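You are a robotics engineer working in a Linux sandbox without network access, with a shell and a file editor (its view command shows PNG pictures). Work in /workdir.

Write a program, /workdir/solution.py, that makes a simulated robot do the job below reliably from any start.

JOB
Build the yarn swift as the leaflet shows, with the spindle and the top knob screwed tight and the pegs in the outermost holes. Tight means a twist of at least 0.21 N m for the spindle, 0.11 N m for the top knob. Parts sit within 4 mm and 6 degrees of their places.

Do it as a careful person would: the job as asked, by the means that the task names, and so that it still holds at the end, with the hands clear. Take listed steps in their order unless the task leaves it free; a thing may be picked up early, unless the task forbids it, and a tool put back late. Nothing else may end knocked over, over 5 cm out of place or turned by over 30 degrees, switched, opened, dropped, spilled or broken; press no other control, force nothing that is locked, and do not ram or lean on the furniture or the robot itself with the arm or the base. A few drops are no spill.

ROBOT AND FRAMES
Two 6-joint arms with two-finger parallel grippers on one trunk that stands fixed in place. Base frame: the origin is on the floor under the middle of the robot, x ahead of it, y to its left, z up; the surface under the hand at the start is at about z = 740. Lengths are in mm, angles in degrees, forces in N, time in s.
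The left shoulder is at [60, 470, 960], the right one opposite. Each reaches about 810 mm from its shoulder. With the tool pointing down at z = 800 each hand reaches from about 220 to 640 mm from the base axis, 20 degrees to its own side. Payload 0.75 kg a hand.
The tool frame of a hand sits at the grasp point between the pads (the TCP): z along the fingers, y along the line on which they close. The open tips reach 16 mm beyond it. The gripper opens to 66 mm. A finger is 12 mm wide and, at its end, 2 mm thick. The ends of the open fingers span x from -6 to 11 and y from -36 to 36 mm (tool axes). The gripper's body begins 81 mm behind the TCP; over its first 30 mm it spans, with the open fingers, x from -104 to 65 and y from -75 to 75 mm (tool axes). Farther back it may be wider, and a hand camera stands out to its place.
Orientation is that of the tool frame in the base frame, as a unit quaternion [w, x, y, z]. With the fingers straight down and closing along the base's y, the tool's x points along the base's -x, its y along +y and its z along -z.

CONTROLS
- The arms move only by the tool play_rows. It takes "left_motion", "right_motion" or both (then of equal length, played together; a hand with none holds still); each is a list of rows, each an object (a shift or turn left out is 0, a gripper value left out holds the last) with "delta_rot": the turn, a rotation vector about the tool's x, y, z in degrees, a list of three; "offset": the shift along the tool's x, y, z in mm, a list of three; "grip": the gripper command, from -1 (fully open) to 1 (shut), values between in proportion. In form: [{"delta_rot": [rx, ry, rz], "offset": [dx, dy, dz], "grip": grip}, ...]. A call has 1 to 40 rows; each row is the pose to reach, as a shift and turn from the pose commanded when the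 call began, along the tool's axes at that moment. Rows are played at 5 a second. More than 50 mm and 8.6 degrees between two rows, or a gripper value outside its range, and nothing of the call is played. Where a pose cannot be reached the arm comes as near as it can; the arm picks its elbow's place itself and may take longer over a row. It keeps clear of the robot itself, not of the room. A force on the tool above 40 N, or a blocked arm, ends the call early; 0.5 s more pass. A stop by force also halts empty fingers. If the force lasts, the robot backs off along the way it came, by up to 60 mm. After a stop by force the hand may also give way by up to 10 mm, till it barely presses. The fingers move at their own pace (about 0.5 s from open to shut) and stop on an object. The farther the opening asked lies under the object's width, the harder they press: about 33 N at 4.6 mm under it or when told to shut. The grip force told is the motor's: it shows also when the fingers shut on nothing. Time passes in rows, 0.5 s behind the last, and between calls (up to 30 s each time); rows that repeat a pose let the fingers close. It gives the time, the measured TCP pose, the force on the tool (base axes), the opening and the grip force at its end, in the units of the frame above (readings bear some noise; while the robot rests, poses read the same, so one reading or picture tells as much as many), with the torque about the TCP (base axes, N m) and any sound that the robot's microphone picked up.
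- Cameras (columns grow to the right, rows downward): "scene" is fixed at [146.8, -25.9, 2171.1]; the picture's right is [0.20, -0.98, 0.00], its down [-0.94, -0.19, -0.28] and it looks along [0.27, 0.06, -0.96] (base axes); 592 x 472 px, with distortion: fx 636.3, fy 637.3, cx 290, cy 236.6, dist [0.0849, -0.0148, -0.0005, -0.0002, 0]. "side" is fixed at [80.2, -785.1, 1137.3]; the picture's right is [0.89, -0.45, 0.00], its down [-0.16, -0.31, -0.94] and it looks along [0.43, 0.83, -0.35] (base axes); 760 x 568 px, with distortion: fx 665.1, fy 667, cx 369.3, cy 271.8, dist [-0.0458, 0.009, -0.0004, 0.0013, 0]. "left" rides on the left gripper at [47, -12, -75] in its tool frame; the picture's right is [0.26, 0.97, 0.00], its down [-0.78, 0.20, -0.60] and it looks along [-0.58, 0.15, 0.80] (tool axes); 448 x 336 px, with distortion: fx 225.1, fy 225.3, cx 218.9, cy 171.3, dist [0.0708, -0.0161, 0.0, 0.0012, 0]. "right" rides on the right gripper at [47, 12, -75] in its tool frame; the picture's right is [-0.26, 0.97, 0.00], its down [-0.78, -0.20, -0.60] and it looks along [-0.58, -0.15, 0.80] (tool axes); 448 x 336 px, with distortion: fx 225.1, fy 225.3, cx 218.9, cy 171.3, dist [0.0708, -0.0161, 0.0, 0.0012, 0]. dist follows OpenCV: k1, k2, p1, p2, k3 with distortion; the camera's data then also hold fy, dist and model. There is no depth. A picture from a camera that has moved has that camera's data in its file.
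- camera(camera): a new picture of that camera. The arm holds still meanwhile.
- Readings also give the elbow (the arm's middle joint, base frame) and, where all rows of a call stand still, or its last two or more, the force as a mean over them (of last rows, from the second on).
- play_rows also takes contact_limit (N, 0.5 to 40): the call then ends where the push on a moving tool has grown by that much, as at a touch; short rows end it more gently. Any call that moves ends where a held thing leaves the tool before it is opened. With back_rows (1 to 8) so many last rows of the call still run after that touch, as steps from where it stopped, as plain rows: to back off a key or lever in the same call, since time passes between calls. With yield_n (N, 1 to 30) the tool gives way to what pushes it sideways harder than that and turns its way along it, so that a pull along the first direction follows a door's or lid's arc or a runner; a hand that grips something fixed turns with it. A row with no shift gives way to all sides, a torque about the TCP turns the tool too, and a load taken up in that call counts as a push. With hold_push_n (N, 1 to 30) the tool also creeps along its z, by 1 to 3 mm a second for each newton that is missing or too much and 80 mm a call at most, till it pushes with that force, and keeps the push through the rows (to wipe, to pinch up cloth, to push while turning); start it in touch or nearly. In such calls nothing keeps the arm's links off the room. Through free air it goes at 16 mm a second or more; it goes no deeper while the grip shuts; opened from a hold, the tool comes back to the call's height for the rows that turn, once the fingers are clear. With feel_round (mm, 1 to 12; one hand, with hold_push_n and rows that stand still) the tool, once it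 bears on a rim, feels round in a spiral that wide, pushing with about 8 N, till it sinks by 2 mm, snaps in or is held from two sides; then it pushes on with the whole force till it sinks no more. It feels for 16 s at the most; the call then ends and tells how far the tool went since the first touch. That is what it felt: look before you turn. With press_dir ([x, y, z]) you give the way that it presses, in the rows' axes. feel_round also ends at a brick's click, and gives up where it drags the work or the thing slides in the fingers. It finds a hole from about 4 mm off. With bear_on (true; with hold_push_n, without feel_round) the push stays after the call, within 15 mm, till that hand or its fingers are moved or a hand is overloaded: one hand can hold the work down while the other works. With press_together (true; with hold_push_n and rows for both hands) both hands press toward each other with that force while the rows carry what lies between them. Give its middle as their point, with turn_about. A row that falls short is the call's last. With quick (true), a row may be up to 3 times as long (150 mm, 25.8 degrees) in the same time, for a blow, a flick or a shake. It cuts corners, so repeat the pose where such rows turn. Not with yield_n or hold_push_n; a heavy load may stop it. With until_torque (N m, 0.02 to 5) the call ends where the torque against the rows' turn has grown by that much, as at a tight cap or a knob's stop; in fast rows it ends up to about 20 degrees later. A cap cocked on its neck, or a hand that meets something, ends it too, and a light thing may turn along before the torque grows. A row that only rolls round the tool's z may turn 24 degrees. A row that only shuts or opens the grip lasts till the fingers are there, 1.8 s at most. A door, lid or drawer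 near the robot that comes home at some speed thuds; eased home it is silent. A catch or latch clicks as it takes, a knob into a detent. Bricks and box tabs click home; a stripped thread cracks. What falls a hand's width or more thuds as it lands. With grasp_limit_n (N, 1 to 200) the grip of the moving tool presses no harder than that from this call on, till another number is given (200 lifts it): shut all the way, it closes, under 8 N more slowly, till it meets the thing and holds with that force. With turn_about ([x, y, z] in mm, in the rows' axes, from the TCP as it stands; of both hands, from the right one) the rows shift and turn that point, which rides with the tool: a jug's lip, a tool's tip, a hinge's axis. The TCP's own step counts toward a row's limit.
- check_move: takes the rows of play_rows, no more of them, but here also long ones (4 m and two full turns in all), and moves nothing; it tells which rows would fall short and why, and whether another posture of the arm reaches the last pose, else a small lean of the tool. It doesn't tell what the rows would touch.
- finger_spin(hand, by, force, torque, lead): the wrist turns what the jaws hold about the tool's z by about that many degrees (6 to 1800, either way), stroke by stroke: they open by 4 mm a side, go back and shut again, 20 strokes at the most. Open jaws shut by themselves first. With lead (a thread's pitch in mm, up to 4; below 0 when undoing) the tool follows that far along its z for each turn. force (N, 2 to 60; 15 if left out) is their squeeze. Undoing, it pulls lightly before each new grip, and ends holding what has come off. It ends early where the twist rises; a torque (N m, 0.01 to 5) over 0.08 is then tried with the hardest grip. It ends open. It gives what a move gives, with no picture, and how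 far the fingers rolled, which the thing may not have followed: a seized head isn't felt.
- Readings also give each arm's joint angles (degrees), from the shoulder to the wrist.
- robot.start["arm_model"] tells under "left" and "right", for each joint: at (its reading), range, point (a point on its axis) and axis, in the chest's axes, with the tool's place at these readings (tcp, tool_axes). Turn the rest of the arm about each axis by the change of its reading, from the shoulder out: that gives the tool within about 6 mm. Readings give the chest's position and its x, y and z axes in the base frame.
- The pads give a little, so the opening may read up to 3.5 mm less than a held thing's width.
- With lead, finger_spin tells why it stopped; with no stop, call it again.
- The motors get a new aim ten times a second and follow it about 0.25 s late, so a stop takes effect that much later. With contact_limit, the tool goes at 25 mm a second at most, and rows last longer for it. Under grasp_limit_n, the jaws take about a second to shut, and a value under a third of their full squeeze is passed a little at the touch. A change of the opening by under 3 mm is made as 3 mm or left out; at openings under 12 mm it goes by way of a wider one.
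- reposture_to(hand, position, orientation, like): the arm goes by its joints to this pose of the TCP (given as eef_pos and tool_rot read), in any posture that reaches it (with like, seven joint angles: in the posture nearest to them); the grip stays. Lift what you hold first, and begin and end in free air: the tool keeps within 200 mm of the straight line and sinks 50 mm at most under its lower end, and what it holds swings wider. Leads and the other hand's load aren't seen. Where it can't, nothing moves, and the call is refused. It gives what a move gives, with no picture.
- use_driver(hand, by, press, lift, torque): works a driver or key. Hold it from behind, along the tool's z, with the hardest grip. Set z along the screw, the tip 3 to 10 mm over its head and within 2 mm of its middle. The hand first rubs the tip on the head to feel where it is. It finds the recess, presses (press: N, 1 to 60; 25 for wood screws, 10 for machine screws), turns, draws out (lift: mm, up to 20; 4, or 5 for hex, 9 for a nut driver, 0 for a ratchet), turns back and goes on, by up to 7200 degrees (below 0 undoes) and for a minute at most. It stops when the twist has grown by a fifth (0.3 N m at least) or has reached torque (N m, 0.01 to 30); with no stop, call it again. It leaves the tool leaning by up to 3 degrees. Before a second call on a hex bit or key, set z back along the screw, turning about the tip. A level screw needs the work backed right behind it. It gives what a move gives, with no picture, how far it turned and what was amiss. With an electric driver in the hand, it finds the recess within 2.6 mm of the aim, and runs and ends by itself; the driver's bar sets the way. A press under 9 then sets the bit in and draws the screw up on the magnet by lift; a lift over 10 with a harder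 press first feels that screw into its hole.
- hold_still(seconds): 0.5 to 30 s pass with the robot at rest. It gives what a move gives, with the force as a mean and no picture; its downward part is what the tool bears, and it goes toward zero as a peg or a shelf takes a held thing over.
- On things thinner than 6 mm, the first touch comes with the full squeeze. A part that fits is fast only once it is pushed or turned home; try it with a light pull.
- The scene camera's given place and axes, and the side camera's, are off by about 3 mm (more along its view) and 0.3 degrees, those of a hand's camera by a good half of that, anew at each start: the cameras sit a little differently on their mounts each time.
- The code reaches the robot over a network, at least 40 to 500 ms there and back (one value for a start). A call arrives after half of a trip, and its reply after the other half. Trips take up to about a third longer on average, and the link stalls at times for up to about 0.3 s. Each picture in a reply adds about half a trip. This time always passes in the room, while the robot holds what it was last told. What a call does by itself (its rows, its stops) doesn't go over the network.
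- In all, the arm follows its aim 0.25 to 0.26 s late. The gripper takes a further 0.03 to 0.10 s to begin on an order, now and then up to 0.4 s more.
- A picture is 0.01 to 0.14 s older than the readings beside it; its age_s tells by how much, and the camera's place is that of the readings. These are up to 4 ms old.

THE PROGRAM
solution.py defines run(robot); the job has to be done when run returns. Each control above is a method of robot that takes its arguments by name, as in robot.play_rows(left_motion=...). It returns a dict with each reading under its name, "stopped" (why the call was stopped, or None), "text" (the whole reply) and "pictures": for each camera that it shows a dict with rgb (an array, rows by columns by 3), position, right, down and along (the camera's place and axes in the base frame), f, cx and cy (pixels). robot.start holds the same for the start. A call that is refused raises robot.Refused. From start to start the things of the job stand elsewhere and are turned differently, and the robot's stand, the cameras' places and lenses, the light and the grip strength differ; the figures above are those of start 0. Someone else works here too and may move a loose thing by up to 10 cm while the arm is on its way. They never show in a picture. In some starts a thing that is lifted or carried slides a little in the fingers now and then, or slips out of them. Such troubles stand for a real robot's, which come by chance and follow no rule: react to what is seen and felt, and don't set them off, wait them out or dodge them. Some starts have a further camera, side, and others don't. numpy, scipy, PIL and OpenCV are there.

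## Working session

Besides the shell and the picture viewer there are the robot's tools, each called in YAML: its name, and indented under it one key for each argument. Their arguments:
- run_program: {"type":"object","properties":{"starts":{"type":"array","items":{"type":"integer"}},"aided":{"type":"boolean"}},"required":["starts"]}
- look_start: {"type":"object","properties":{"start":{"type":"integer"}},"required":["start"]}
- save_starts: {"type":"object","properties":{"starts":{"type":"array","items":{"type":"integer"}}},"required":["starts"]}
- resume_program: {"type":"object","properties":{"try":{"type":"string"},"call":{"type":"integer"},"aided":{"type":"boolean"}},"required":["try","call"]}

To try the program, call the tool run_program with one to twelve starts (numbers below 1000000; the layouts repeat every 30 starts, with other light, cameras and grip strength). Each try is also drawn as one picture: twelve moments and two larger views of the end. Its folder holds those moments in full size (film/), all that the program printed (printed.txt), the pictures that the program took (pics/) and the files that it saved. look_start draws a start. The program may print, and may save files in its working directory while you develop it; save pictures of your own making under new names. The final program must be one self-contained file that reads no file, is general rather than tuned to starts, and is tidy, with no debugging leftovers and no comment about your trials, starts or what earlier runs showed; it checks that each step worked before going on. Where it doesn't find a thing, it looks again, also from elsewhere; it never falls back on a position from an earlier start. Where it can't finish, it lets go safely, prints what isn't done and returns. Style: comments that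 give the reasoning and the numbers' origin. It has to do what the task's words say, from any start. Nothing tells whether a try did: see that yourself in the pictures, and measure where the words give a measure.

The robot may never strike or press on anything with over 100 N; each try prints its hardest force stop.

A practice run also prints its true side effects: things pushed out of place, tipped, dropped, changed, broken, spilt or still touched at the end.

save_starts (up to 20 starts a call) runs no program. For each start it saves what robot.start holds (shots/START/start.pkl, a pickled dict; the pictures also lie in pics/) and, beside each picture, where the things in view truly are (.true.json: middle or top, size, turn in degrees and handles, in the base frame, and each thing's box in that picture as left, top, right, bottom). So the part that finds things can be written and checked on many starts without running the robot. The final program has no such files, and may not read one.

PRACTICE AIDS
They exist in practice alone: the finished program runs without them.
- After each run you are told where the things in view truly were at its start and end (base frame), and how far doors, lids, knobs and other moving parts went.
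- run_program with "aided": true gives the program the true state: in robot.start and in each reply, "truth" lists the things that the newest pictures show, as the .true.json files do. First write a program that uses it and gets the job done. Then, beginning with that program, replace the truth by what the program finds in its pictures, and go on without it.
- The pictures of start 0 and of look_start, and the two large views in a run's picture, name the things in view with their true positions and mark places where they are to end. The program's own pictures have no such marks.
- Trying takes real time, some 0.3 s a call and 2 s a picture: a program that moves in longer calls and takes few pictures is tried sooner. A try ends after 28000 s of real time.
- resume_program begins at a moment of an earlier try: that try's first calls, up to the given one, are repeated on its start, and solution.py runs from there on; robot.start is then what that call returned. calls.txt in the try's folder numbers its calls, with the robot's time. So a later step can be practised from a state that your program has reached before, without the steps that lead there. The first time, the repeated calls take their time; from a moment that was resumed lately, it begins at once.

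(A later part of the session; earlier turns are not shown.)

```bash
cd /workdir && cat src/a_geometry.py src/b_vision.py
```

```text
import collections
import contextlib
import functools
import itertools
import math

import cv2
import numpy as np
from scipy.spatial import ConvexHull
from scipy.spatial.transform import Rotation

# Lengths are in mm, angles in degrees, poses are 4 x 4 matrices in the base frame.

# ---------------------------------------------------------------- geometry

UP = np.array([0.0, 0.0, 1.0])
inverse = np.linalg.inv


def rot(vector):
    return cv2.Rodrigues(np.radians(np.asarray(vector, float)))[0]


def rotvec(matrix):
    return np.degrees(Rotation.from_matrix(matrix).as_rotvec())


def pose(place=(0, 0, 0), axes=np.eye(3)):
    result = np.eye(4)
    result[:3, :3], result[:3, 3] = axes, place
    return result


def spin(angle):
    return pose(axes=rot([0, 0, angle]))


def apply(T, points):
    return np.asarray(points, float) @ T[:3, :3].T + T[:3, 3]


def raised(T, height):
    return pose(UP * height) @ T


def nudge(T, step, about):
    """T shifted by step[:3] and turned by the rotation vector step[3:] about a point."""
    turn = rot(step[3:])
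    return pose(about + step[:3] - turn @ about, turn) @ T


def unit(v):
    return v / np.linalg.norm(v, axis=-1, keepdims=True)


def norm(v):
    return float(np.linalg.norm(v))


def first(option):
    return option[0]


def apart(A, B):
    return norm(A[:3, 3] - B[:3, 3]), norm(rotvec(A[:3, :3].T @ B[:3, :3]))


def between(A, B, share):
    return pose(A[:3, 3] + share * (B[:3, 3] - A[:3, 3]), A[:3, :3] @ rot(share * rotvec(A[:3, :3].T @ B[:3, :3])))


def heading(v):
    return math.degrees(math.atan2(v[1], v[0]))


def bearing(angle):
    return rot([0, 0, angle])[:, 0]


def wrap(angle, period=360):
    return (angle + period / 2) % period - period / 2


def tilt(T):
    return math.degrees(math.acos(np.clip(T[2, 2], -1, 1)))


TABLE, DARK, LIGHT, WHITE, BLACK, BLUE, BRASS, STEEL, HOLE, ROBOT = range(10)


class Solid:
    """A convex body of one material. One that is not `traced` only hides and obstructs."""
    ripple = 0.0                       # how far its true outline waves in and out

    def __init__(self, corners, material, traced=True):
        corners = np.array(corners, float)
        self.corners = corners[ConvexHull(corners).vertices]
        self.material, self.traced = material, traced
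        hull = ConvexHull(self.corners)
        planes, face = np.unique(np.round(hull.equations, 5) + 0.0, axis=0, return_inverse=True)
        face = face.ravel()
        self.normals, self.offsets = planes[:, :3], planes[:, 3]
        # Each edge: its two corners and the two faces that meet in it.
        self.edges = np.array([(tri[k - 1], tri[k - 2], face[i], face[near[k]])
                               for i, (tri, near) in enumerate(zip(hull.simplices, hull.neighbors))
                               for k in range(3) if face[i] < face[near[k]]])
        self.mid = (self.corners.min(0) + self.corners.max(0)) / 2
        self.radius = np.linalg.norm(self.corners - self.mid, axis=1).max()


def box(xs, ys, zs, material, traced=True):
    return Solid(list(itertools.product(xs, ys, zs)), material, traced)


def lathe(profile, material, x=0, traced=True):
    """A turned body about z, from (diameter, height) pairs."""
    angles = np.arange(24) * np.pi / 12
    return Solid([(x + d / 2 * math.cos(a), d / 2 * math.sin(a), z) for d, z in profile for a in angles],
                 material, traced)


def cylinder(diameter, z0, z1, material, x=0, traced=True):
    return lathe([(diameter, z0), (diameter, z1)], material, x, traced)


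def hole(diameter, z, x=0):
    return cylinder(diameter, z - 0.02, z + 0.02, HOLE, x)


def lap_bar(length, width, height, material, notch_up, peg_holes=()):
    """A bar with a half-lap notch, 1.6 mm wider than the bar, and a 9 mm hole in its middle."""
    ys, notch = (-width / 2, width / 2), width / 2 + 0.8
    zs = (0, height / 2) if notch_up else (height / 2, height)
    return ([box((-length / 2, -notch), ys, (0, height), material),
             box((notch, length / 2), ys, (0, height), material),
             box((-notch, notch), ys, zs, material), hole(9, zs[1])]
            + [hole(12.5, height, side * x) for x in peg_holes for side in (-1, 1)])


# The kit, measured in close hand-camera pictures. A part's origin is the middle of its underside.
PEG_HOLES = (115, 148, 181)
SHAPES = {
    "base bar": lap_bar(250, 44, 24, DARK, True),
    "foot bar": lap_bar(250, 44, 24, LIGHT, False),
    "dark arm": lap_bar(400, 34, 18, DARK, True, PEG_HOLES),
    "light arm": lap_bar(400, 34, 18, LIGHT, False, PEG_HOLES),
    "spindle": [lathe([(5.5, 0), (7.7, 3), (7.7, 18.6)], STEEL), cylinder(29.8, 18.6, 40.6, BRASS),
                lathe([(7.7, 40.6), (7.7, 103), (5, 106)], STEEL)],
    "spacer": [cylinder(26, 0, 20, BLACK), hole(10, 20)],
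    "washer": [cylinder(32, 0, 8, WHITE), hole(10, 8)],
    "knob": [cylinder(16, 0, 12, BRASS), cylinder(29.2, 12, 24, BLACK)],
    "peg": [cylinder(12, 0, 96, LIGHT), lathe([(12, 96), (19, 103.5), (19, 115), (14, 118)], LIGHT)],
    "peg block": [box((-95, 95), (-28, 28), (0, 30), BLUE)],
    "spindle block": [box((-35, 35), (-35, 35), (0, 28), BLUE), hole(10, 28)],
}
SHAPES["knob"][1].ripple = 0.5       # its head is fluted
BARS = ("base bar", "foot bar", "dark arm", "light arm")
BLOCK_PEGS = (-72, -24, 24, 72)      # where the pegs stand along their block, 8 mm above the table
TABLE_Z = 740.0
ROD_TOP = 111                        # of the screwed-in spindle, over the table
# The section (x, z) of a leaflet on its stand, with 12 mm to spare; it leans back from its lower edge.
LEAFLET = ((-12, 0), (205, 0), (205, 277), (182, 277))


def finger_shape(side):
    """One finger, its pad in the plane y = 0, as triangulated in the hand camera's pictures."""
    blade = ([(x, side * y, 16) for x in (-1.4, 8.3) for y in (0, 2.2)]
             + [(x, side * y, -42) for x in (-20, 20.3) for y in (5.2, 26)])
    knuckle = [(22 + 9.2 * math.cos(a), side * y, -55 + 9.2 * math.sin(a))
               for a in np.radians(np.arange(0, 360, 45)) for y in (5.5, 23)]
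    root = [(x, side * y, z) for x, z in ((-21, -42), (20, -42), (-28, -81), (20, -81)) for y in (5.5, 26)]
    return [Solid(blade, ROBOT), Solid(knuckle, ROBOT, False), Solid(root, ROBOT, False)]


FINGERS = {side: finger_shape(side) for side in (-1, 1)}
# The gripper's body within the spans that its data give: the finger rails, the mount on the -x side,
# the hand camera on the +x side and the wrist.
HAND_BODY = [box((-38, 38), (-75, 75), (-125, -81), ROBOT, False),
             box((-104, -30), (-30, 30), (-160, -90), ROBOT, False),
             box((30, 65), (-26, 26), (-115, -70), ROBOT, False),
             box((-45, 45), (-45, 45), (-235, -120), ROBOT, False)]
ARM_LINK = box((-35, 35), (-35, 35), (-30, 335), ROBOT, False)
# The robot's deck overhangs the table's near edge; each shoulder stands on a turret.
DECK = [box((-350, 181), (-610, 610), (780, 835), ROBOT, False)] + [
    box((-15, 135), (y - 75, y + 75), (835, 990), ROBOT, False) for y in (-470, 470)]


class Bodies:
    """Posed solids, for clearance checks."""

    def __init__(self, items):
        items = [(s, T) for s, T in items if s.material != HOLE]
        self.corners = [apply(T, s.corners) for s, T in items]
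        self.normals = [s.normals @ T[:3, :3].T for s, T in items]
        self.offsets = [s.offsets - n @ T[:3, 3] for (s, T), n in zip(items, self.normals)]
        self.low = np.array([c.min(0) for c in self.corners]).reshape(-1, 3)
        self.high = np.array([c.max(0) for c in self.corners]).reshape(-1, 3)

    def gap(self, other, limit):
        """A lower bound, by separating faces, of the distance between two sets; `limit` at the most."""
        apart = np.maximum(self.low[:, None] - other.high, other.low - self.high[:, None]).max(2)
        for i, j in zip(*np.nonzero(apart < limit)):
            limit = min(limit, max(apart[i, j],
                                   (other.corners[j] @ self.normals[i].T + self.offsets[i]).min(0).max(),
                                   (self.corners[i] @ other.normals[j].T + other.offsets[j]).min(0).max()))
        return limit


# ---------------------------------------------------------------- pictures

# Each material's colour over the table's colour in the same picture (which cancels light and colour cast),
# the range that shade and highlight scale it by, and its scatter as a share of its brightness.
PALETTE = [(TABLE, (1.0, 1.0, 1.0), 0.3, 1.5, 0.035),
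           (DARK, (0.92, 0.48, 0.34), 0.3, 1.4, 0.06),
           (DARK, (1.15, 0.72, 0.64), 0.8, 1.25, 0.04),       # with a sheen
           (LIGHT, (1.9, 1.45, 1.3), 0.45, 1.35, 0.04),
           (WHITE, (2.05, 1.75, 2.0), 0.5, 1.3, 0.03),
           (BLACK, (0.3, 0.27, 0.28), 0.0, 2.1, 0.04),
           (BLUE, (0.42, 0.56, 1.3), 0.25, 1.5, 0.08),
           (BRASS, (1.25, 0.75, 0.28), 0.3, 1.9, 0.07)]
RIVALS = {LIGHT: [TABLE, DARK]}        # sheen on dark wood looks like light wood in shade
STRAY = 0.002                          # the likelihood of a colour that fits no material
TABLE_GREEN = np.array([118.0, 142.0, 118.0])


def is_green(colours):
    red, green, blue = np.moveaxis(colours.astype(np.float32), -1, 0)
    return (green > 1.06 * red) & (green > 1.02 * blue) & (green > 60) & (blue > 0.65 * green)


def table_colour(rgb):
    """The colour of the well-lit part of the green table."""
    colours = cv2.blur(rgb, (5, 5))[::3, ::3]
    colours = colours[is_green(colours)]
    if len(colours) < 100:
        return TABLE_GREEN
    return np.median(colours[colours[:, 1] >= np.percentile(colours[:, 1], 40)], 0)


def classify(rgb):
    """For each material, how likely it is to give each pixel's colour."""
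    table, colour = table_colour(rgb), cv2.GaussianBlur(rgb.astype(np.float32), (0, 0), 0.6)
    likely = np.zeros((ROBOT + 1,) + rgb.shape[:2], np.float32)
    for material, ratio, dimmest, brightest, scatter in PALETTE:
        typical = (table * ratio).astype(np.float32)
        # Where red is burnt out, the blue channel still tells the shade.
        shade = np.where(colour[..., 0] > 248, colour[..., 2] / typical[2], colour @ typical / (typical @ typical))
        shade = np.clip(shade, dimmest, brightest)
        miss = colour - np.minimum(shade[..., None] * typical, 255)
        spread = 2.5 + scatter * shade * norm(typical)
        likely[material] += (1 + (miss * miss).sum(-1) / spread ** 2 / 4) ** -3 / (20 * scatter) ** 2
    likely[ROBOT] = likely[BLACK]
    # Steel mirrors its surroundings: it is whatever has no colour of its own.
    likely[STEEL] = likely[WHITE] + likely[BLACK] + STRAY
    return likely


def sample(image, pixels):
    pixels = pixels.astype(np.float32)
    return cv2.remap(image, pixels[..., 0], pixels[..., 1], cv2.INTER_LINEAR, borderMode=cv2.BORDER_REPLICATE)


def unlike(rows, references):
    """For rows of colours, how clearly each differs from the mean of its row's references (0 to 1)."""
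    mean = references.mean(1, keepdims=True)
    return np.clip((np.linalg.norm(rows - mean, axis=2) / (np.linalg.norm(mean, axis=2) + 10) - 0.08) / 0.22, 0, 1)


def camera_pose(picture):
    u, _, v = np.linalg.svd(np.array([picture["right"], picture["down"], picture["along"]], float).T)
    return pose(picture["position"], u @ v)


class View:
    """A picture, its lens, and the frame of the camera that took it."""

    def __init__(self, picture, camera):
        self.camera, self.rgb = camera, np.ascontiguousarray(picture["rgb"])
        self.focal = np.array([picture["f"], picture.get("fy", picture["f"])])
        self.centre = np.array([picture["cx"], picture["cy"]])
        self.dist = np.array(picture.get("dist", np.zeros(5)), float)
        self.size = np.array(self.rgb.shape[1::-1])
        self.colour = self.rgb.astype(np.float32)
        self.grey, self.likely = self.colour.mean(2), classify(self.rgb)

    def chance(self, materials, rivals):
        """For each pixel, the chance that it shows one of the materials rather than a rival or something stray."""
        own = self.likely[list(materials)].sum(0)
        return own / (own + self.likely[list(rivals)].sum(0) + STRAY)

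    def pixel(self, points):
        """Pixels of points given in the camera's frame."""
        x, y = np.moveaxis(points[..., :2] / np.maximum(points[..., 2:], 1e-3), -1, 0)
        k1, k2, p1, p2, k3 = self.dist
        r2 = np.minimum(x * x + y * y, 2.2)        # the lens polynomial holds only inside the picture
        gain = 1 + r2 * (k1 + r2 * (k2 + r2 * k3))
        return np.stack([x * gain + 2 * p1 * x * y + p2 * (r2 + 2 * x * x),
                         y * gain + 2 * p2 * x * y + p1 * (r2 + 2 * y * y)], -1) * self.focal + self.centre

    def project(self, points):
        return self.pixel(apply(inverse(self.camera.pose), points))

    def shows(self, pixels):
        return ((pixels > 3) & (pixels < self.size - 4)).all(-1)

    def mask(self, items):
        """The pixels that posed solids cover."""
        image, to_camera = np.zeros(self.rgb.shape[:2], np.uint8), inverse(self.camera.pose)
        share = np.linspace(0, 1, 12)[:, None, None]
        for solid, T in items:
            corners = apply(to_camera @ T, solid.corners)
            points = (corners[solid.edges[:, 0]] * share + corners[solid.edges[:, 1]] * (1 - share)).reshape(-1, 3)
            points = points[points[:, 2] > 5]
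            if len(points) > 2:
                cv2.fillConvexPoly(image, cv2.convexHull(np.round(self.pixel(points)).astype(np.int32)), 1)
        return image


def first_hits(items, rays):
    """For rays from the camera, the index of the first solid that each meets, or -1."""
    depth, hit, directions = np.full(len(rays), np.inf), np.full(len(rays), -1), unit(rays)
    for i, (solid, T) in enumerate(items):
        mid = apply(T, solid.mid)
        near = mid @ mid - solid.radius ** 2
        k = np.nonzero(directions @ mid > math.sqrt(near))[0] if near > 0 else np.arange(len(rays))
        if len(k):
            normals = solid.normals @ T[:3, :3].T
            slope = rays[k] @ normals.T
            reach = (normals @ T[:3, 3] - solid.offsets) / np.where(np.abs(slope) < 1e-12, 1e-12, slope)
            enter = np.where(slope <= -1e-12, reach, 0).max(1)
            met = (enter < np.where(slope > -1e-12, reach, np.inf).min(1)) & (enter < depth[k])
            depth[k[met]], hit[k[met]] = enter[met], i
    return hit


class Outline:
    """Points 4 px apart on the visible edges at which a thing meets another material or its top meets its side."""

    def __init__(self, view, things, screens):
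        camera = view.camera.pose
        to_camera = inverse(camera)
        items = [(s, to_camera @ T) for thing in things for s, T in thing.items()]
        owners = np.array([i for i, thing in enumerate(things) for _ in thing.solids])
        pieces = []
        for i, (solid, T) in enumerate(items):
            if solid.traced:
                faces = solid.edges[:, 2:]
                facing = (solid.normals @ inverse(T)[:3, 3] + solid.offsets > 0)[faces]
                rise = (solid.normals @ (camera @ T)[2, :3])[faces]
                top, sharp = (rise > 0.7) & facing, (solid.normals[faces].prod(1).sum(1) < 0.5)
                crease = facing.all(1) & top.any(1) & sharp & (solid.material in (DARK, LIGHT, WHITE, BLUE, BRASS))
                k = crease | (facing[:, 0] != facing[:, 1])
                corners = apply(T, solid.corners)
                # A point on the inner side of each edge: the solid's middle, or for a crease that of its top.
                top_normal = solid.normals[faces[np.arange(len(faces)), top.argmax(1)]]
                mid = solid.corners.mean(0) - crease[:, None] * top_normal * (
                    (solid.corners.mean(0) - solid.corners[solid.edges[:, 0]]) * top_normal).sum(1)[:, None]
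                pieces.append((corners[solid.edges[k, 0]], corners[solid.edges[k, 1]], np.full(k.sum(), i),
                               apply(T, mid[k]), crease[k], ~top.any(1)[k], rise[k].min(1) < -0.7))
        items += [(s, to_camera @ T) for s, T in screens]
        pieces = list(map(np.concatenate, zip(*pieces)))
        ahead = np.maximum(pieces[0][:, 2], pieces[1][:, 2]) > 16
        a, b, source, mid, crease, flank, bottom = (piece[ahead] for piece in pieces)
        for end, other in ((a, b), (b, a)):            # cut the edges off 15 mm before the lens
            k = end[:, 2] < 15
            end[k] += (other[k] - end[k]) * ((15 - end[k, 2]) / (other[k, 2] - end[k, 2]))[:, None]
        length = np.linalg.norm(a[:, :2] / a[:, 2:] - b[:, :2] / b[:, 2:], axis=1) * view.focal[0] / 4
        count = np.where(length > 0.08, np.ceil(length), 0).astype(int)
        edge = np.repeat(np.arange(len(count)), count)
        along = (np.arange(len(edge)) - np.repeat(np.cumsum(count) - count, count) + 0.5) / count[edge]
        along = along * a[edge, 2] / (along * a[edge, 2] + (1 - along) * b[edge, 2])
        points = a[edge] + (b[edge] - a[edge]) * along[:, None]
        k = view.shows(view.pixel(points))
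        points, edge = points[k], edge[k]
        # Rays just inside and outside the edge tell whether it can be seen, and against what.
        outward = unit(np.cross(a[edge], b[edge]))
        outward *= -np.sign((outward * mid[edge]).sum(1))[:, None] * points[:, 2:] / view.focal[0]
        rays = np.vstack([points + px * outward for px in (-0.7, 1.0, 2.5)])
        hits = first_hits(items, rays / rays[:, 2:]).reshape(3, -1)
        materials = np.array([s.material for s, _ in items] + [TABLE])
        inner, outer = materials[source[edge]], materials[hits[1]]
        k = ((hits[0] == source[edge]) & (outer == materials[hits[2]]) & (outer != ROBOT)
             & np.where(crease[edge], hits[2] == source[edge], inner != outer) & ~((inner == ROBOT) & (outer == BLACK)))
        points, edge, outward, self.inner, self.outer = points[k], edge[k], outward[k], inner[k], outer[k]
        self.pixels = view.pixel(points)
        normals = unit(view.pixel(points + 0.01 * unit(b[edge] - a[edge])) - self.pixels) @ [[0, -1], [1, 0]]
        self.normals = normals * np.sign((normals * (view.pixel(points + outward) - self.pixels)).sum(1))[:, None]
        gain = np.stack([((view.pixel(points + 0.01 * axis) - self.pixels) * self.normals).sum(1) * 100
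                         for axis in np.eye(3)], 1) @ camera[:3, :3].T
        # How far each point moves across its edge, in px, for a twist about the base frame's origin.
        places = apply(camera, points)
        self.lever = np.c_[gain, np.radians(np.cross(places, gain))]
        self.owner, self.flank, self.crease = owners[source[edge]], flank[edge], crease[edge]
        self.ripple = np.array([s.ripple for s, _ in items])[source[edge]] * view.focal[0] / points[:, 2]
        # Contact shadows blur the edges that lie on the table.
        self.share = (length / np.maximum(count, 1))[edge] * np.where(bottom[edge] & (places[:, 2] < TABLE_Z + 3), 0.3, 1)
        # Light may leave a crease faint, and steel mirrors the table: it is no surprise if these are missed.
        self.sure = np.where(self.crease, 0.5, np.where((self.inner == STEEL) | (self.outer == STEEL), 0.3, 1))

    def inside(self, view, pixels):
        """For a row of pixels at each point, the chance that they show the material on the edge's inner side."""
        chance = np.zeros(pixels.shape[:2], np.float32)
        for material, rival, flank in set(zip(self.inner, self.outer, self.flank)):
            k = (self.inner == material) & (self.outer == rival) & (self.flank == flank)
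            # A side in shade loses its colour.
            shades = {DARK, BLACK} if flank and rival not in (DARK, BLACK, HOLE) and material != BLACK else set()
            rivals = [TABLE if rival in (material, HOLE) else rival]
            chance[k] = sample(view.chance({material} | shades, rivals), pixels[k])
            if material == BLACK:          # a deep shadow is nearly black too, but less so
                grey = sample(view.grey, pixels[k])
                chance[k] *= np.clip((0.87 - grey / (np.percentile(grey, 80, axis=1)[:, None] + 1)) / 0.3, 0, 1)
        return chance

    def best_shift(self, view, chosen, reach):
        """The shift in the picture that lays the chosen points best on their edges, and its score."""
        steps = np.arange(-reach, reach + 1, 2.0)
        shifts = np.stack(np.meshgrid(steps, steps), -1).reshape(-1, 2)
        inner, outer = (self.inside(view, (self.pixels + px * self.normals)[:, None] + shifts) for px in (-2.5, 2.5))
        score = (self.share * chosen) @ (inner * (1 - outer))
        score /= 1 + 0.3 * (shifts ** 2).sum(1) / reach ** 2
        return shifts[score.argmax()], score.max()

    def measure(self, view, reach):
        """How far outward, within `reach` px, the picture has each edge, and how clear it is (0 to 1)."""
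        steps = np.arange(-reach - 3, reach + 3.01, 0.5)
        pixels = self.pixels[:, None] + self.normals[:, None] * steps[None, :, None]
        along = 0.8 * (self.normals @ [[0, -1], [1, 0]])[:, None]
        colour = (sample(view.colour, pixels + along) + sample(view.colour, pixels - along)) / 2
        chance, n, rows = self.inside(view, pixels), len(steps) - 12, np.arange(len(pixels))
        # A hole may show anything that is not its rim; a face ends at a crease or a hole where its colour does.
        holes, faces = self.inner == HOLE, self.crease | (self.outer == HOLE)
        chance[holes] = unlike(colour[holes], colour[holes, -4:])
        chance[faces] *= 1 - unlike(colour[faces], colour[faces, 2 * reach - 4:2 * reach])
        inner, outer = (sum(chance[:, first + i:first + i + n] for i in range(5)) / 5 for first in (0, 8))
        # Where shade leaves the material in doubt, it counts that the inner side is far likelier than the outer.
        match, steps = np.maximum(inner * (1 - outer), (inner - outer) / (inner + outer + 0.25)), steps[6:6 + n]
        slope = np.linalg.norm(colour[:, 7:7 + n] - colour[:, 5:5 + n], axis=2)
        best = (match * np.sqrt(slope) / (1 + (steps / reach) ** 2)).argmax(1)
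        # The middle of the colour's change, 2 px to either side, places the edge to a fraction of a pixel.
        profile = np.stack([colour[rows, best + i] for i in range(2, 11)], 1)
        change = profile[:, -1] - profile[:, 0]
        rise = np.maximum((np.diff(profile, axis=1) * change[:, None]).sum(2), 0) ** 2
        offset = steps[best] + rise @ (np.arange(8) * 0.5 - 1.75) / (rise.sum(1) + 1e-9)
        contrast = np.linalg.norm(change, axis=1)
        return offset, np.clip((match[rows, best] - 0.15) / 0.4, 0, 1) * np.clip((contrast - 6) / 20, 0, 1)


class Plan:
    """A picture redrawn as a plan of a part of the table, to search it for shapes."""

    def __init__(self, view, low, high, screens, cell):
        self.view, self.cell = view, cell
        xs, ys = (np.arange(a, b, cell) for a, b in zip(low, high))
        self.cells = np.stack(np.meshgrid(xs, ys, indexing="ij"), -1)
        self.open = 1 - cv2.dilate(view.mask(screens), np.ones((3, 3))).astype(np.float32)

    def layer(self, image, height):
        """The image as it falls on a level plane, and which of its cells are in view."""
        points = np.dstack([self.cells, np.full(self.cells.shape[:2], TABLE_Z + height)])
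        pixels = self.view.project(points)
        seen = (sample(self.open, pixels) * self.view.shows(pixels)).astype(np.float32)
        return sample(image, pixels) * seen, seen

    def patches(self, image, least, bridge=1):
        """Outlines of the patches, of `least` mm^2 or more, where an image is over a half; gaps of `bridge` cells close."""
        mask = (self.layer(image.astype(np.float32), 0)[0] > 0.5).astype(np.uint8)
        mask = cv2.morphologyEx(mask, cv2.MORPH_CLOSE, np.ones((bridge, bridge)))
        mask = cv2.morphologyEx(mask, cv2.MORPH_OPEN, np.ones((bridge + 2, bridge + 2)))
        return [self.cells[line[:, 0, 1], line[:, 0, 0]].astype(np.float32)
                for line in cv2.findContours(mask, cv2.RETR_EXTERNAL, cv2.CHAIN_APPROX_SIMPLE)[0]
                if cv2.contourArea(line) * self.cell ** 2 >= least]

    def search(self, solids, rest, period, count):
        """The best poses, with scores up to 1, for solids that lie on the table in the attitude `rest`."""
        solids = [s for s in solids if s.traced and s.material != HOLE]
        corners = [apply(rest, s.corners) for s in solids]
        extent = max(np.linalg.norm(c[:, :2], axis=1).max() for c in corners)
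        half = int((extent + 16) / self.cell) + 2
        height = 0.75 * max(c[:, 2].max() for c in corners)
        materials = {s.material for s in solids}
        layers = {m: self.layer(self.view.chance([m], RIVALS.get(m, [TABLE])), height)[0] for m in materials}
        table, seen = self.layer(self.view.chance([TABLE], [BLACK]), height)
        best, best_yaw = np.zeros(seen.shape), np.zeros(seen.shape)
        discs = [cv2.getStructuringElement(cv2.MORPH_ELLIPSE, (2 * round(r / self.cell) + 1,) * 2) for r in (5, 14)]

        def means(kernel, *images):
            # Hidden cells count as a weak vote against, so that a half hidden part still scores.
            sums = [cv2.filter2D(image, -1, kernel, borderType=cv2.BORDER_CONSTANT) for image in (seen, *images)]
            return [total / (0.8 * sums[0] + 0.2 * kernel.sum()) for total in sums[1:]]

        # The step in yaw moves the shape's ends by 10 mm.
        for yaw in np.linspace(0, period, int(math.radians(period) * extent / 10) + 1, endpoint=False):
            masks = {m: np.zeros((2 * half + 1,) * 2, np.float32) for m in materials}
            for solid, points in zip(solids, corners):
                cells = apply(spin(yaw), points)[:, 1::-1] / self.cell + half
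                cv2.fillConvexPoly(masks[solid.material], cv2.convexHull(np.round(cells * 16).astype(np.int32)), 1, 8, 4)
            near, far = (cv2.dilate(sum(masks.values()), disc) > 0 for disc in discs)
            around, *spilt = means((far & ~near).astype(np.float32), table, *layers.values())
            contrasts = [np.maximum(means(masks[m], layers[m])[0] - outside, 0) for m, outside in zip(layers, spilt)]
            score = np.prod(contrasts, 0) ** (1 / len(contrasts)) * np.clip(around / 0.4, 0, 1)
            best_yaw[score > best] = yaw
            best = np.maximum(best, score)
        found = []
        for _ in range(count):
            i, j = np.unravel_index(best.argmax(), best.shape)
            found.append((best[i, j], pose([*self.cells[i, j], TABLE_Z]) @ spin(best_yaw[i, j]) @ rest))
            best[np.linalg.norm(self.cells - self.cells[i, j], axis=2) < max(22, extent / 2)] = 0
        return found
```

```bash
cd /workdir && cat src/c_world.py src/d_arm.py
```

```text
# ---------------------------------------------------------------- what is known

class Belief:
    """One Kalman filter over every uncertain pose: parts, cameras and the arms' own errors."""

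    def __init__(self):
        self.cov, self.frames = np.zeros((0, 0)), []

    def enter(self, frame, sigma):
        n = len(self.cov)
        self.cov = np.pad(self.cov, (0, len(sigma)))
        frame.belief, frame.slot = self, slice(n, n + len(sigma))
        self.frames.append(frame)
        frame.forget(sigma)

    def fit(self, view, things, screens, reaches, sought=(), search=0):
        """Lay the things' outlines on the picture's edges and update all frames by what that takes.

        The `sought` things are first looked for up to `search` px away. Each thing learns how much of
        its outline should show (`expected`), how much of that was found within 1.3 px (`seen`), and
        whether the edges across its length are missing (`blank`), as they are where a bar has slid along itself.
        """
        # Blur and shade bias a thing's edges all alike: in this picture it may seem 0.3 px shifted or swollen.
        n, m = len(self.cov), len(self.cov) + 3 * len(things)
        prior = np.eye(m) / 0.3 ** 2
        prior[:n, :n] = np.linalg.inv(self.cov + 1e-8 * np.eye(n))
        total, trusted = np.zeros(m), np.ones(len(things))
        for thing in things:
            thing.seen, thing.expected, thing.blank = 0.0, 0.0, False
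        for reach in ([None] if search else []) + list(reaches):
            outline = Outline(view, things, screens)
            if not len(outline.owner):
                return
            if reach is None:
                weight = np.array([thing in sought for thing in things])[outline.owner]
                offset = outline.normals @ outline.best_shift(view, weight, search)[0]
            else:
                offset, weight = outline.measure(view, reach)
            rows, camera = np.zeros((len(offset), m)), view.camera.twists()
            for i in set(outline.owner):
                k = outline.owner == i
                rows[k, :n] = outline.lever[k] @ (things[i].twists() - camera)
                rows[k, n + 3 * i:n + 3 * i + 3] = np.c_[outline.normals[k], outline.inner[k] != HOLE]
            # Neighbouring points err alike, so each counts as if good to 1 px; strays are weighted down.
            weight, step = weight * outline.share, np.zeros(m)
            for scale in (1.0, 0.5, 0.3, 0.2):
                miss = offset - rows @ step
                w = weight * trusted[outline.owner] / (1 + (miss / (max(0.6, scale * (reach or 100)) + outline.ripple)) ** 2) ** 2
                information = prior + rows.T @ (rows * w[:, None])
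                step = np.linalg.solve(information, rows.T @ (w * offset) - prior @ total)
            total[:n] += step[:n]
            for frame in self.frames:
                frame.correct(step[frame.slot])
            close = weight * (np.abs(offset - rows @ step) < 1.3 + outline.ripple)
            due = close + (outline.share - close) * outline.sure
            for i, thing in enumerate(things):
                k = outline.owner == i
                across = k & (np.abs(unit(outline.lever[:, :3]) @ thing.pose[:3, 0]) > 0.2)
                thing.seen, thing.expected = close[k].sum(), due[k].sum()
                thing.blank = close[across].sum() < 0.3 * (due[across].sum() - 3)
                if reach and reach <= 5 and thing.support < 0.25:
                    trusted[i] = 0         # it is not where it was thought to be and must not pull the rest
        cov = np.linalg.inv(information)[:n, :n]
        self.cov = (cov + cov.T) / 2

    def save(self):
        return self.cov.copy(), [(frame, frame.parent, frame.state.copy(), frame.known) for frame in self.frames]

    def restore(self, saved):
        self.cov = saved[0].copy()
        for frame, parent, state, known in saved[1]:
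            frame.parent, frame.state, frame.known = parent, state.copy(), known


class Frame:
    """A pose relative to a parent frame; its errors are shifts and turns along the parent's axes."""
    mid, known = np.zeros(3), False

    def __init__(self, belief, parent, state, sigma):
        self.parent, self.state = parent, state
        belief.enter(self, sigma)

    @property
    def pose(self):
        return self.parent.pose @ self.state if self.parent else self.state

    @property
    def place(self):
        return self.pose[:3, 3]

    @property
    def centre(self):
        return apply(self.pose, self.mid)

    def forget(self, sigma):
        self.belief.cov[self.slot] = self.belief.cov[:, self.slot] = 0
        self.doubt(sigma)

    def doubt(self, sigma):
        self.belief.cov[self.slot, self.slot] += np.diag(np.square(sigma))

    def loosen(self, step, about):
        """More doubt about one motion: a shift and a turn about a point, along the parent's axes."""
        step = np.r_[step[:3] + np.cross(np.radians(step[3:]), apply(self.state, self.mid) - about), step[3:]]
        self.belief.cov[self.slot, self.slot] += np.outer(step, step)

    def attach(self, parent, world_pose, sigma):
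        self.parent, self.state = parent, inverse(parent.pose) @ world_pose if parent else world_pose
        self.forget(sigma)

    def correct(self, step):
        self.state = nudge(self.state, step, apply(self.state, self.mid))

    def twists(self):
        """The twist about the base frame's origin that each error in the filter gives this frame."""
        result = self.parent.twists() if self.parent else np.zeros((6, len(self.belief.cov)))
        axes = self.parent.pose[:3, :3].T if self.parent else np.eye(3)
        result[:, self.slot] = np.hstack([shifts(axes), turns(axes, self.centre)])
        return result


def shifts(axes):
    return np.vstack([np.transpose(axes), np.zeros((3, len(axes)))])


def turns(axes, points):
    return np.vstack([np.radians(np.cross(points, axes)).T, np.transpose(axes)])


class Thing(Frame):
    def __init__(self, belief, kind, solids=None):
        super().__init__(belief, None, np.eye(4), np.zeros(6))
        self.kind, self.solids = kind, solids or SHAPES[kind]
        corners = np.vstack([s.corners for s in self.solids])
        self.mid = (corners.min(0) + corners.max(0)) / 2
        self.reach = np.linalg.norm(corners - self.mid, axis=1).max()
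        self.seen, self.expected, self.blank = 0.0, 0.0, False
        self.seat, self.seated, self.tight = None, False, False

    @property
    def support(self):
        return self.seen / (self.expected + 1e-9)

    @property
    def root(self):
        return self.parent.root if isinstance(self.parent, Thing) else self

    def items(self, at=None):
        T = self.pose if at is None else at
        return [(solid, T) for solid in self.solids]

    def lay(self, world_pose, doubt):
        """It rests on the table, its place good to `doubt` mm; on its side it may also tip a little."""
        tip = 0.02 if abs(world_pose[2, 2]) > 0.9 else 1.5
        self.attach(None, world_pose, [doubt, doubt, 0.05 + tip / 3, tip, tip, min(math.degrees(doubt / self.reach), 10)])
        self.known = True


# ---------------------------------------------------------------- arms

class Trouble(Exception):
    """A step did not come out as planned."""


JOINTS = [0, 1, 3, 4, 5, 6]           # of the seven readings; the third is a dummy
# Narrower than the joints' ranges: room for the lag, and away from the stretched elbow and straight wrist.
JOINT_LOW = np.array([-150, -80, 26, -130, 9, -165])
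JOINT_HIGH = np.array([150, 68.7, 160, 130, 120, 165])
STIFFNESS = np.array([5, 5, 5, 1, 1, 0.18])       # N m a degree, from force readings against the lag
FULL_OPENING = 66.0
ROW_MM, ROW_DEGREES = 42, 7.6          # a little under the limits between two rows


def read_pose(reply, side):
    w, x, y, z = reply[side + "_tool_rot"]
    return pose(reply[side + "_eef_pos"], Rotation.from_quat([x, y, z, w]).as_matrix())


class Arm(Frame):
    """An arm as its readings and commands have it, and, as a frame, where its tool truly is.

    The two differ by errors that the filter learns from the hand camera: six joint zeros (the tool is
    said to be 2 to 6 degrees off), the shoulder's place and tilt, two link lengths and three joints' sag.
    """
    ERRORS = [1.5, 0.7, 0.7, 3.5, 2.0, 3.5] + [3.0] * 3 + [0.15] * 2 + [1.0] * 2 + [0.1, 0.2, 0.4]

    def __init__(self, belief, start, side):
        super().__init__(belief, None, np.zeros(len(self.ERRORS)), self.ERRORS)
        model = start["arm_model"][side]
        points = np.array(model["point"]) + start["chest position"]
        self.side, self.shoulder, self.sense = side, points[1], round(model["axis"][0][2])
        upper = points[3] - points[1]
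        self.lengths = norm(upper), norm(points[5] - points[3]), norm(np.subtract(model["tcp"], model["point"][5]))
        self.crank = math.degrees(math.atan2(upper @ np.cross(model["axis"][1], UP), upper[2])) - model["at"][1]
        self.read(start)
        self.command = read_pose(start, side)
        # A joint comes to rest short of its command by an offset (sag) and, against its way, by a dead
        # band (friction). These first values, from small steps to and fro, are refined after each move.
        self.lag = np.array([[0, -0.3, 0.1, -0.1, -0.2, 0], [0.28, 0.68, 0.42, 0.17, 0.15, 0.3]]).T
        self.lag_cov = np.tile(np.diag([0.5 ** 2, 0.06 ** 2]), (6, 1, 1))
        # The tool trembles a little about the modelled pose; each picture has its own share of that.
        self.tool = Frame(belief, self, np.eye(4), np.zeros(6))
        self.mount = inverse(self.command) @ camera_pose(start["pictures"][side])
        self.camera = Frame(belief, self.tool, self.mount, [1.7] * 3 + [0.25] * 3)
        self.fingers = {s: Thing(belief, "finger", FINGERS[s]) for s in FINGERS}
        self.held = self.grip = self.origin = None
        self.parked, self.pictures = False, 1

    def read(self, reply):
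        self.joints = np.array(reply[self.side + "_joint angles"])[JOINTS]
        self.opening = reply[self.side + "_grip_width"]

    def chain(self, q):
        """The tool's pose, and a point and the axis of each joint."""
        turn = rot(UP * self.sense * q[0])
        upper, fore = turn @ rot([0, q[1] + self.crank, 0]), turn @ rot([0, q[1] + q[2], 0])
        roll = fore @ rot(UP * self.sense * q[3])
        axes = roll @ rot([0, q[4], 0]) @ rot(UP * self.sense * q[5])
        elbow = self.shoulder + upper[:, 2] * self.lengths[0]
        wrist = elbow + fore[:, 2] * self.lengths[1]
        return (pose(wrist + axes[:, 2] * self.lengths[2], axes),
                np.array([self.shoulder, self.shoulder, elbow, wrist, wrist, wrist]),
                np.array([UP * self.sense, turn[:, 1], turn[:, 1], fore[:, 2] * self.sense, roll[:, 1],
                          axes[:, 2] * self.sense]))

    def solve(self, T):
        """The joint angles of `chain` for a pose, elbow up, or None where it is out of reach."""
        upper, fore, hand = self.lengths
        wrist = T[:3, 3] - hand * T[:3, 2] - self.shoulder
        span = norm(wrist)
        if not 50 < span < upper + fore:
            return None
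        slope = math.degrees(math.acos(wrist[2] / span))
        first, second = (math.degrees(math.acos((a * a + span * span - b * b) / (2 * a * span)))
                         for a, b in ((upper, fore), (fore, upper)))
        M = (rot(UP * heading(wrist)) @ rot([0, slope + second, 0])).T @ T[:3, :3]
        return np.array([self.sense * heading(wrist), slope - first - self.crank, first + second + self.crank,
                         self.sense * heading(M[:, 2]), tilt(M), self.sense * heading([-M[2, 0], M[2, 1]])])

    def truth(self, q):
        """The tool's true pose at joint readings q, and the twist that each of the arm's errors gives it."""
        T, points, axes = self.chain(q + self.state[:6])
        hinges = turns(axes, points)
        # Sag goes with the moment (N m) of about 10 N at the hand, which is most of the load.
        moments = (np.cross(T[:3, 3] - 100 * T[:3, 2] - points, -UP / 100) * axes).sum(1)
        basis = np.hstack([hinges, shifts(np.eye(3)), turns(np.eye(3)[:2], self.shoulder),
                           shifts(unit(np.diff(points[1:4], axis=0))), (hinges * moments)[:, [1, 2, 4]]])
        return nudge(T, basis[:, 6:] @ self.state[6:], np.zeros(3)), basis

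    @property
    def pose(self):
        return self.truth(self.joints)[0]

    def twists(self):
        result = np.zeros((6, len(self.belief.cov)))
        result[:, self.slot] = self.truth(self.joints)[1]
        return result

    def correct(self, step):
        self.state = self.state + step

    def reach(self, T, spare=-3.0):
        """The joint readings that truly put the tool at T, or None if that is not `spare` degrees within range."""
        aim = T
        for _ in range(2):
            q = self.solve(aim)
            if q is None:
                return None
            aim = aim @ inverse(self.truth(q - self.state[:6])[0]) @ T
        q = self.solve(aim)
        if q is None:
            return None
        q = q - self.state[:6]
        return q if ((q > JOINT_LOW + spare) & (q < JOINT_HIGH - spare)).all() else None

    def pressing(self, q, force):
        """Joint readings past q by as much as makes the soft joints press straight down with a force."""
        T, points, axes = self.chain(q)
        return q + (np.cross(T[:3, 3] - points, -UP * force / 1000) * axes).sum(1) / STIFFNESS

    def lifted(self, q, height):
        """Joint readings like q with the tool as near to `height` as reach allows, and never lower."""
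        T = self.chain(q)[0]
        wrist = T[:3, 3] - self.lengths[2] * T[:3, 2] - self.shoulder
        goal = wrist + UP * max(0, height - T[2, 3])
        longest = max(norm(wrist), sum(self.lengths[:2]) - 25)
        goal[:2] *= min(1, math.sqrt(longest ** 2 - goal[2] ** 2) / norm(goal[:2]))
        return np.clip(self.solve(pose(goal - wrist) @ T), JOINT_LOW, JOINT_HIGH)

    def rows(self, corners, pace):
        """Joint readings from corner to corner at a share of the rows' limits, easing in and out."""
        path = []
        for a, b in zip(corners, corners[1:]):
            poses = [self.chain(a + (b - a) * share)[0] for share in np.linspace(0, 1, 9)]
            mm, degrees = 8 * np.max([apart(A, B) for A, B in zip(poses, poses[1:])], 0)
            count = math.ceil(max(mm / ROW_MM, degrees / ROW_DEGREES) / pace)
            if count:
                speed = np.minimum(np.minimum(np.arange(count + 2), np.arange(count + 2)[::-1]) + 1, 3)
                path += [a + (b - a) * share for share in np.cumsum(speed) / speed.sum()]
        return path or [corners[-1]]

    def load(self):
        return self.held.items(self.held.state) if self.held else []

    def finger_items(self, T, opening):
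        return [(solid, T @ pose([0, side * opening / 2, 0])) for side in FINGERS for solid in FINGERS[side]]

    def hand_items(self, T, opening):
        return self.finger_items(T, opening) + [(solid, T) for solid in HAND_BODY]

    def link_items(self, q):
        _, points, axes = self.chain(q)
        return [(ARM_LINK, pose(a, np.c_[np.cross(axes[1], unit(b - a)), axes[1], unit(b - a)]))
                for a, b in zip(points[1:3], points[2:4])]

    def items(self):
        return self.hand_items(self.pose, self.opening) + self.link_items(self.joints)

    def commands(self, path):
        """Commanded poses for a path of joint readings, with the lag added, and each joint's last way."""
        way, last, poses = np.zeros(6), self.joints, []
        for q in path:
            way, last = np.where(np.abs(q - last) > 0.03, np.sign(q - last), way), q
            poses.append(self.chain(q + self.lag[:, 0] + self.lag[:, 1] * way)[0])
        return poses, way

    def learn_lag(self, way, travel):
        """Refine each joint's lag from a free move; its offset drifts as the posture changes."""
        commanded = self.solve(self.command)
        if commanded is None or np.abs(commanded - self.joints).max() > 6:
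            return self.resync()
        self.lag_cov[:, 0, 0] += 0.05 ** 2 + (0.008 * travel) ** 2
        for i in np.nonzero(way)[0]:
            row = np.array([1, way[i]])
            gain = self.lag_cov[i] @ row / (row @ self.lag_cov[i] @ row + 0.15 ** 2)
            self.lag[i] += gain * (commanded[i] - self.joints[i] - row @ self.lag[i])
            self.lag_cov[i] -= np.outer(gain, row @ self.lag_cov[i])
        self.lag[:, 1] = np.clip(self.lag[:, 1], 0.05, 1.5)

    def resync(self):
        """After a stop, the commanded pose is the measured one."""
        self.command = self.chain(self.joints)[0]
        self.lag_cov[:, 0, 0] += 0.5 ** 2
```

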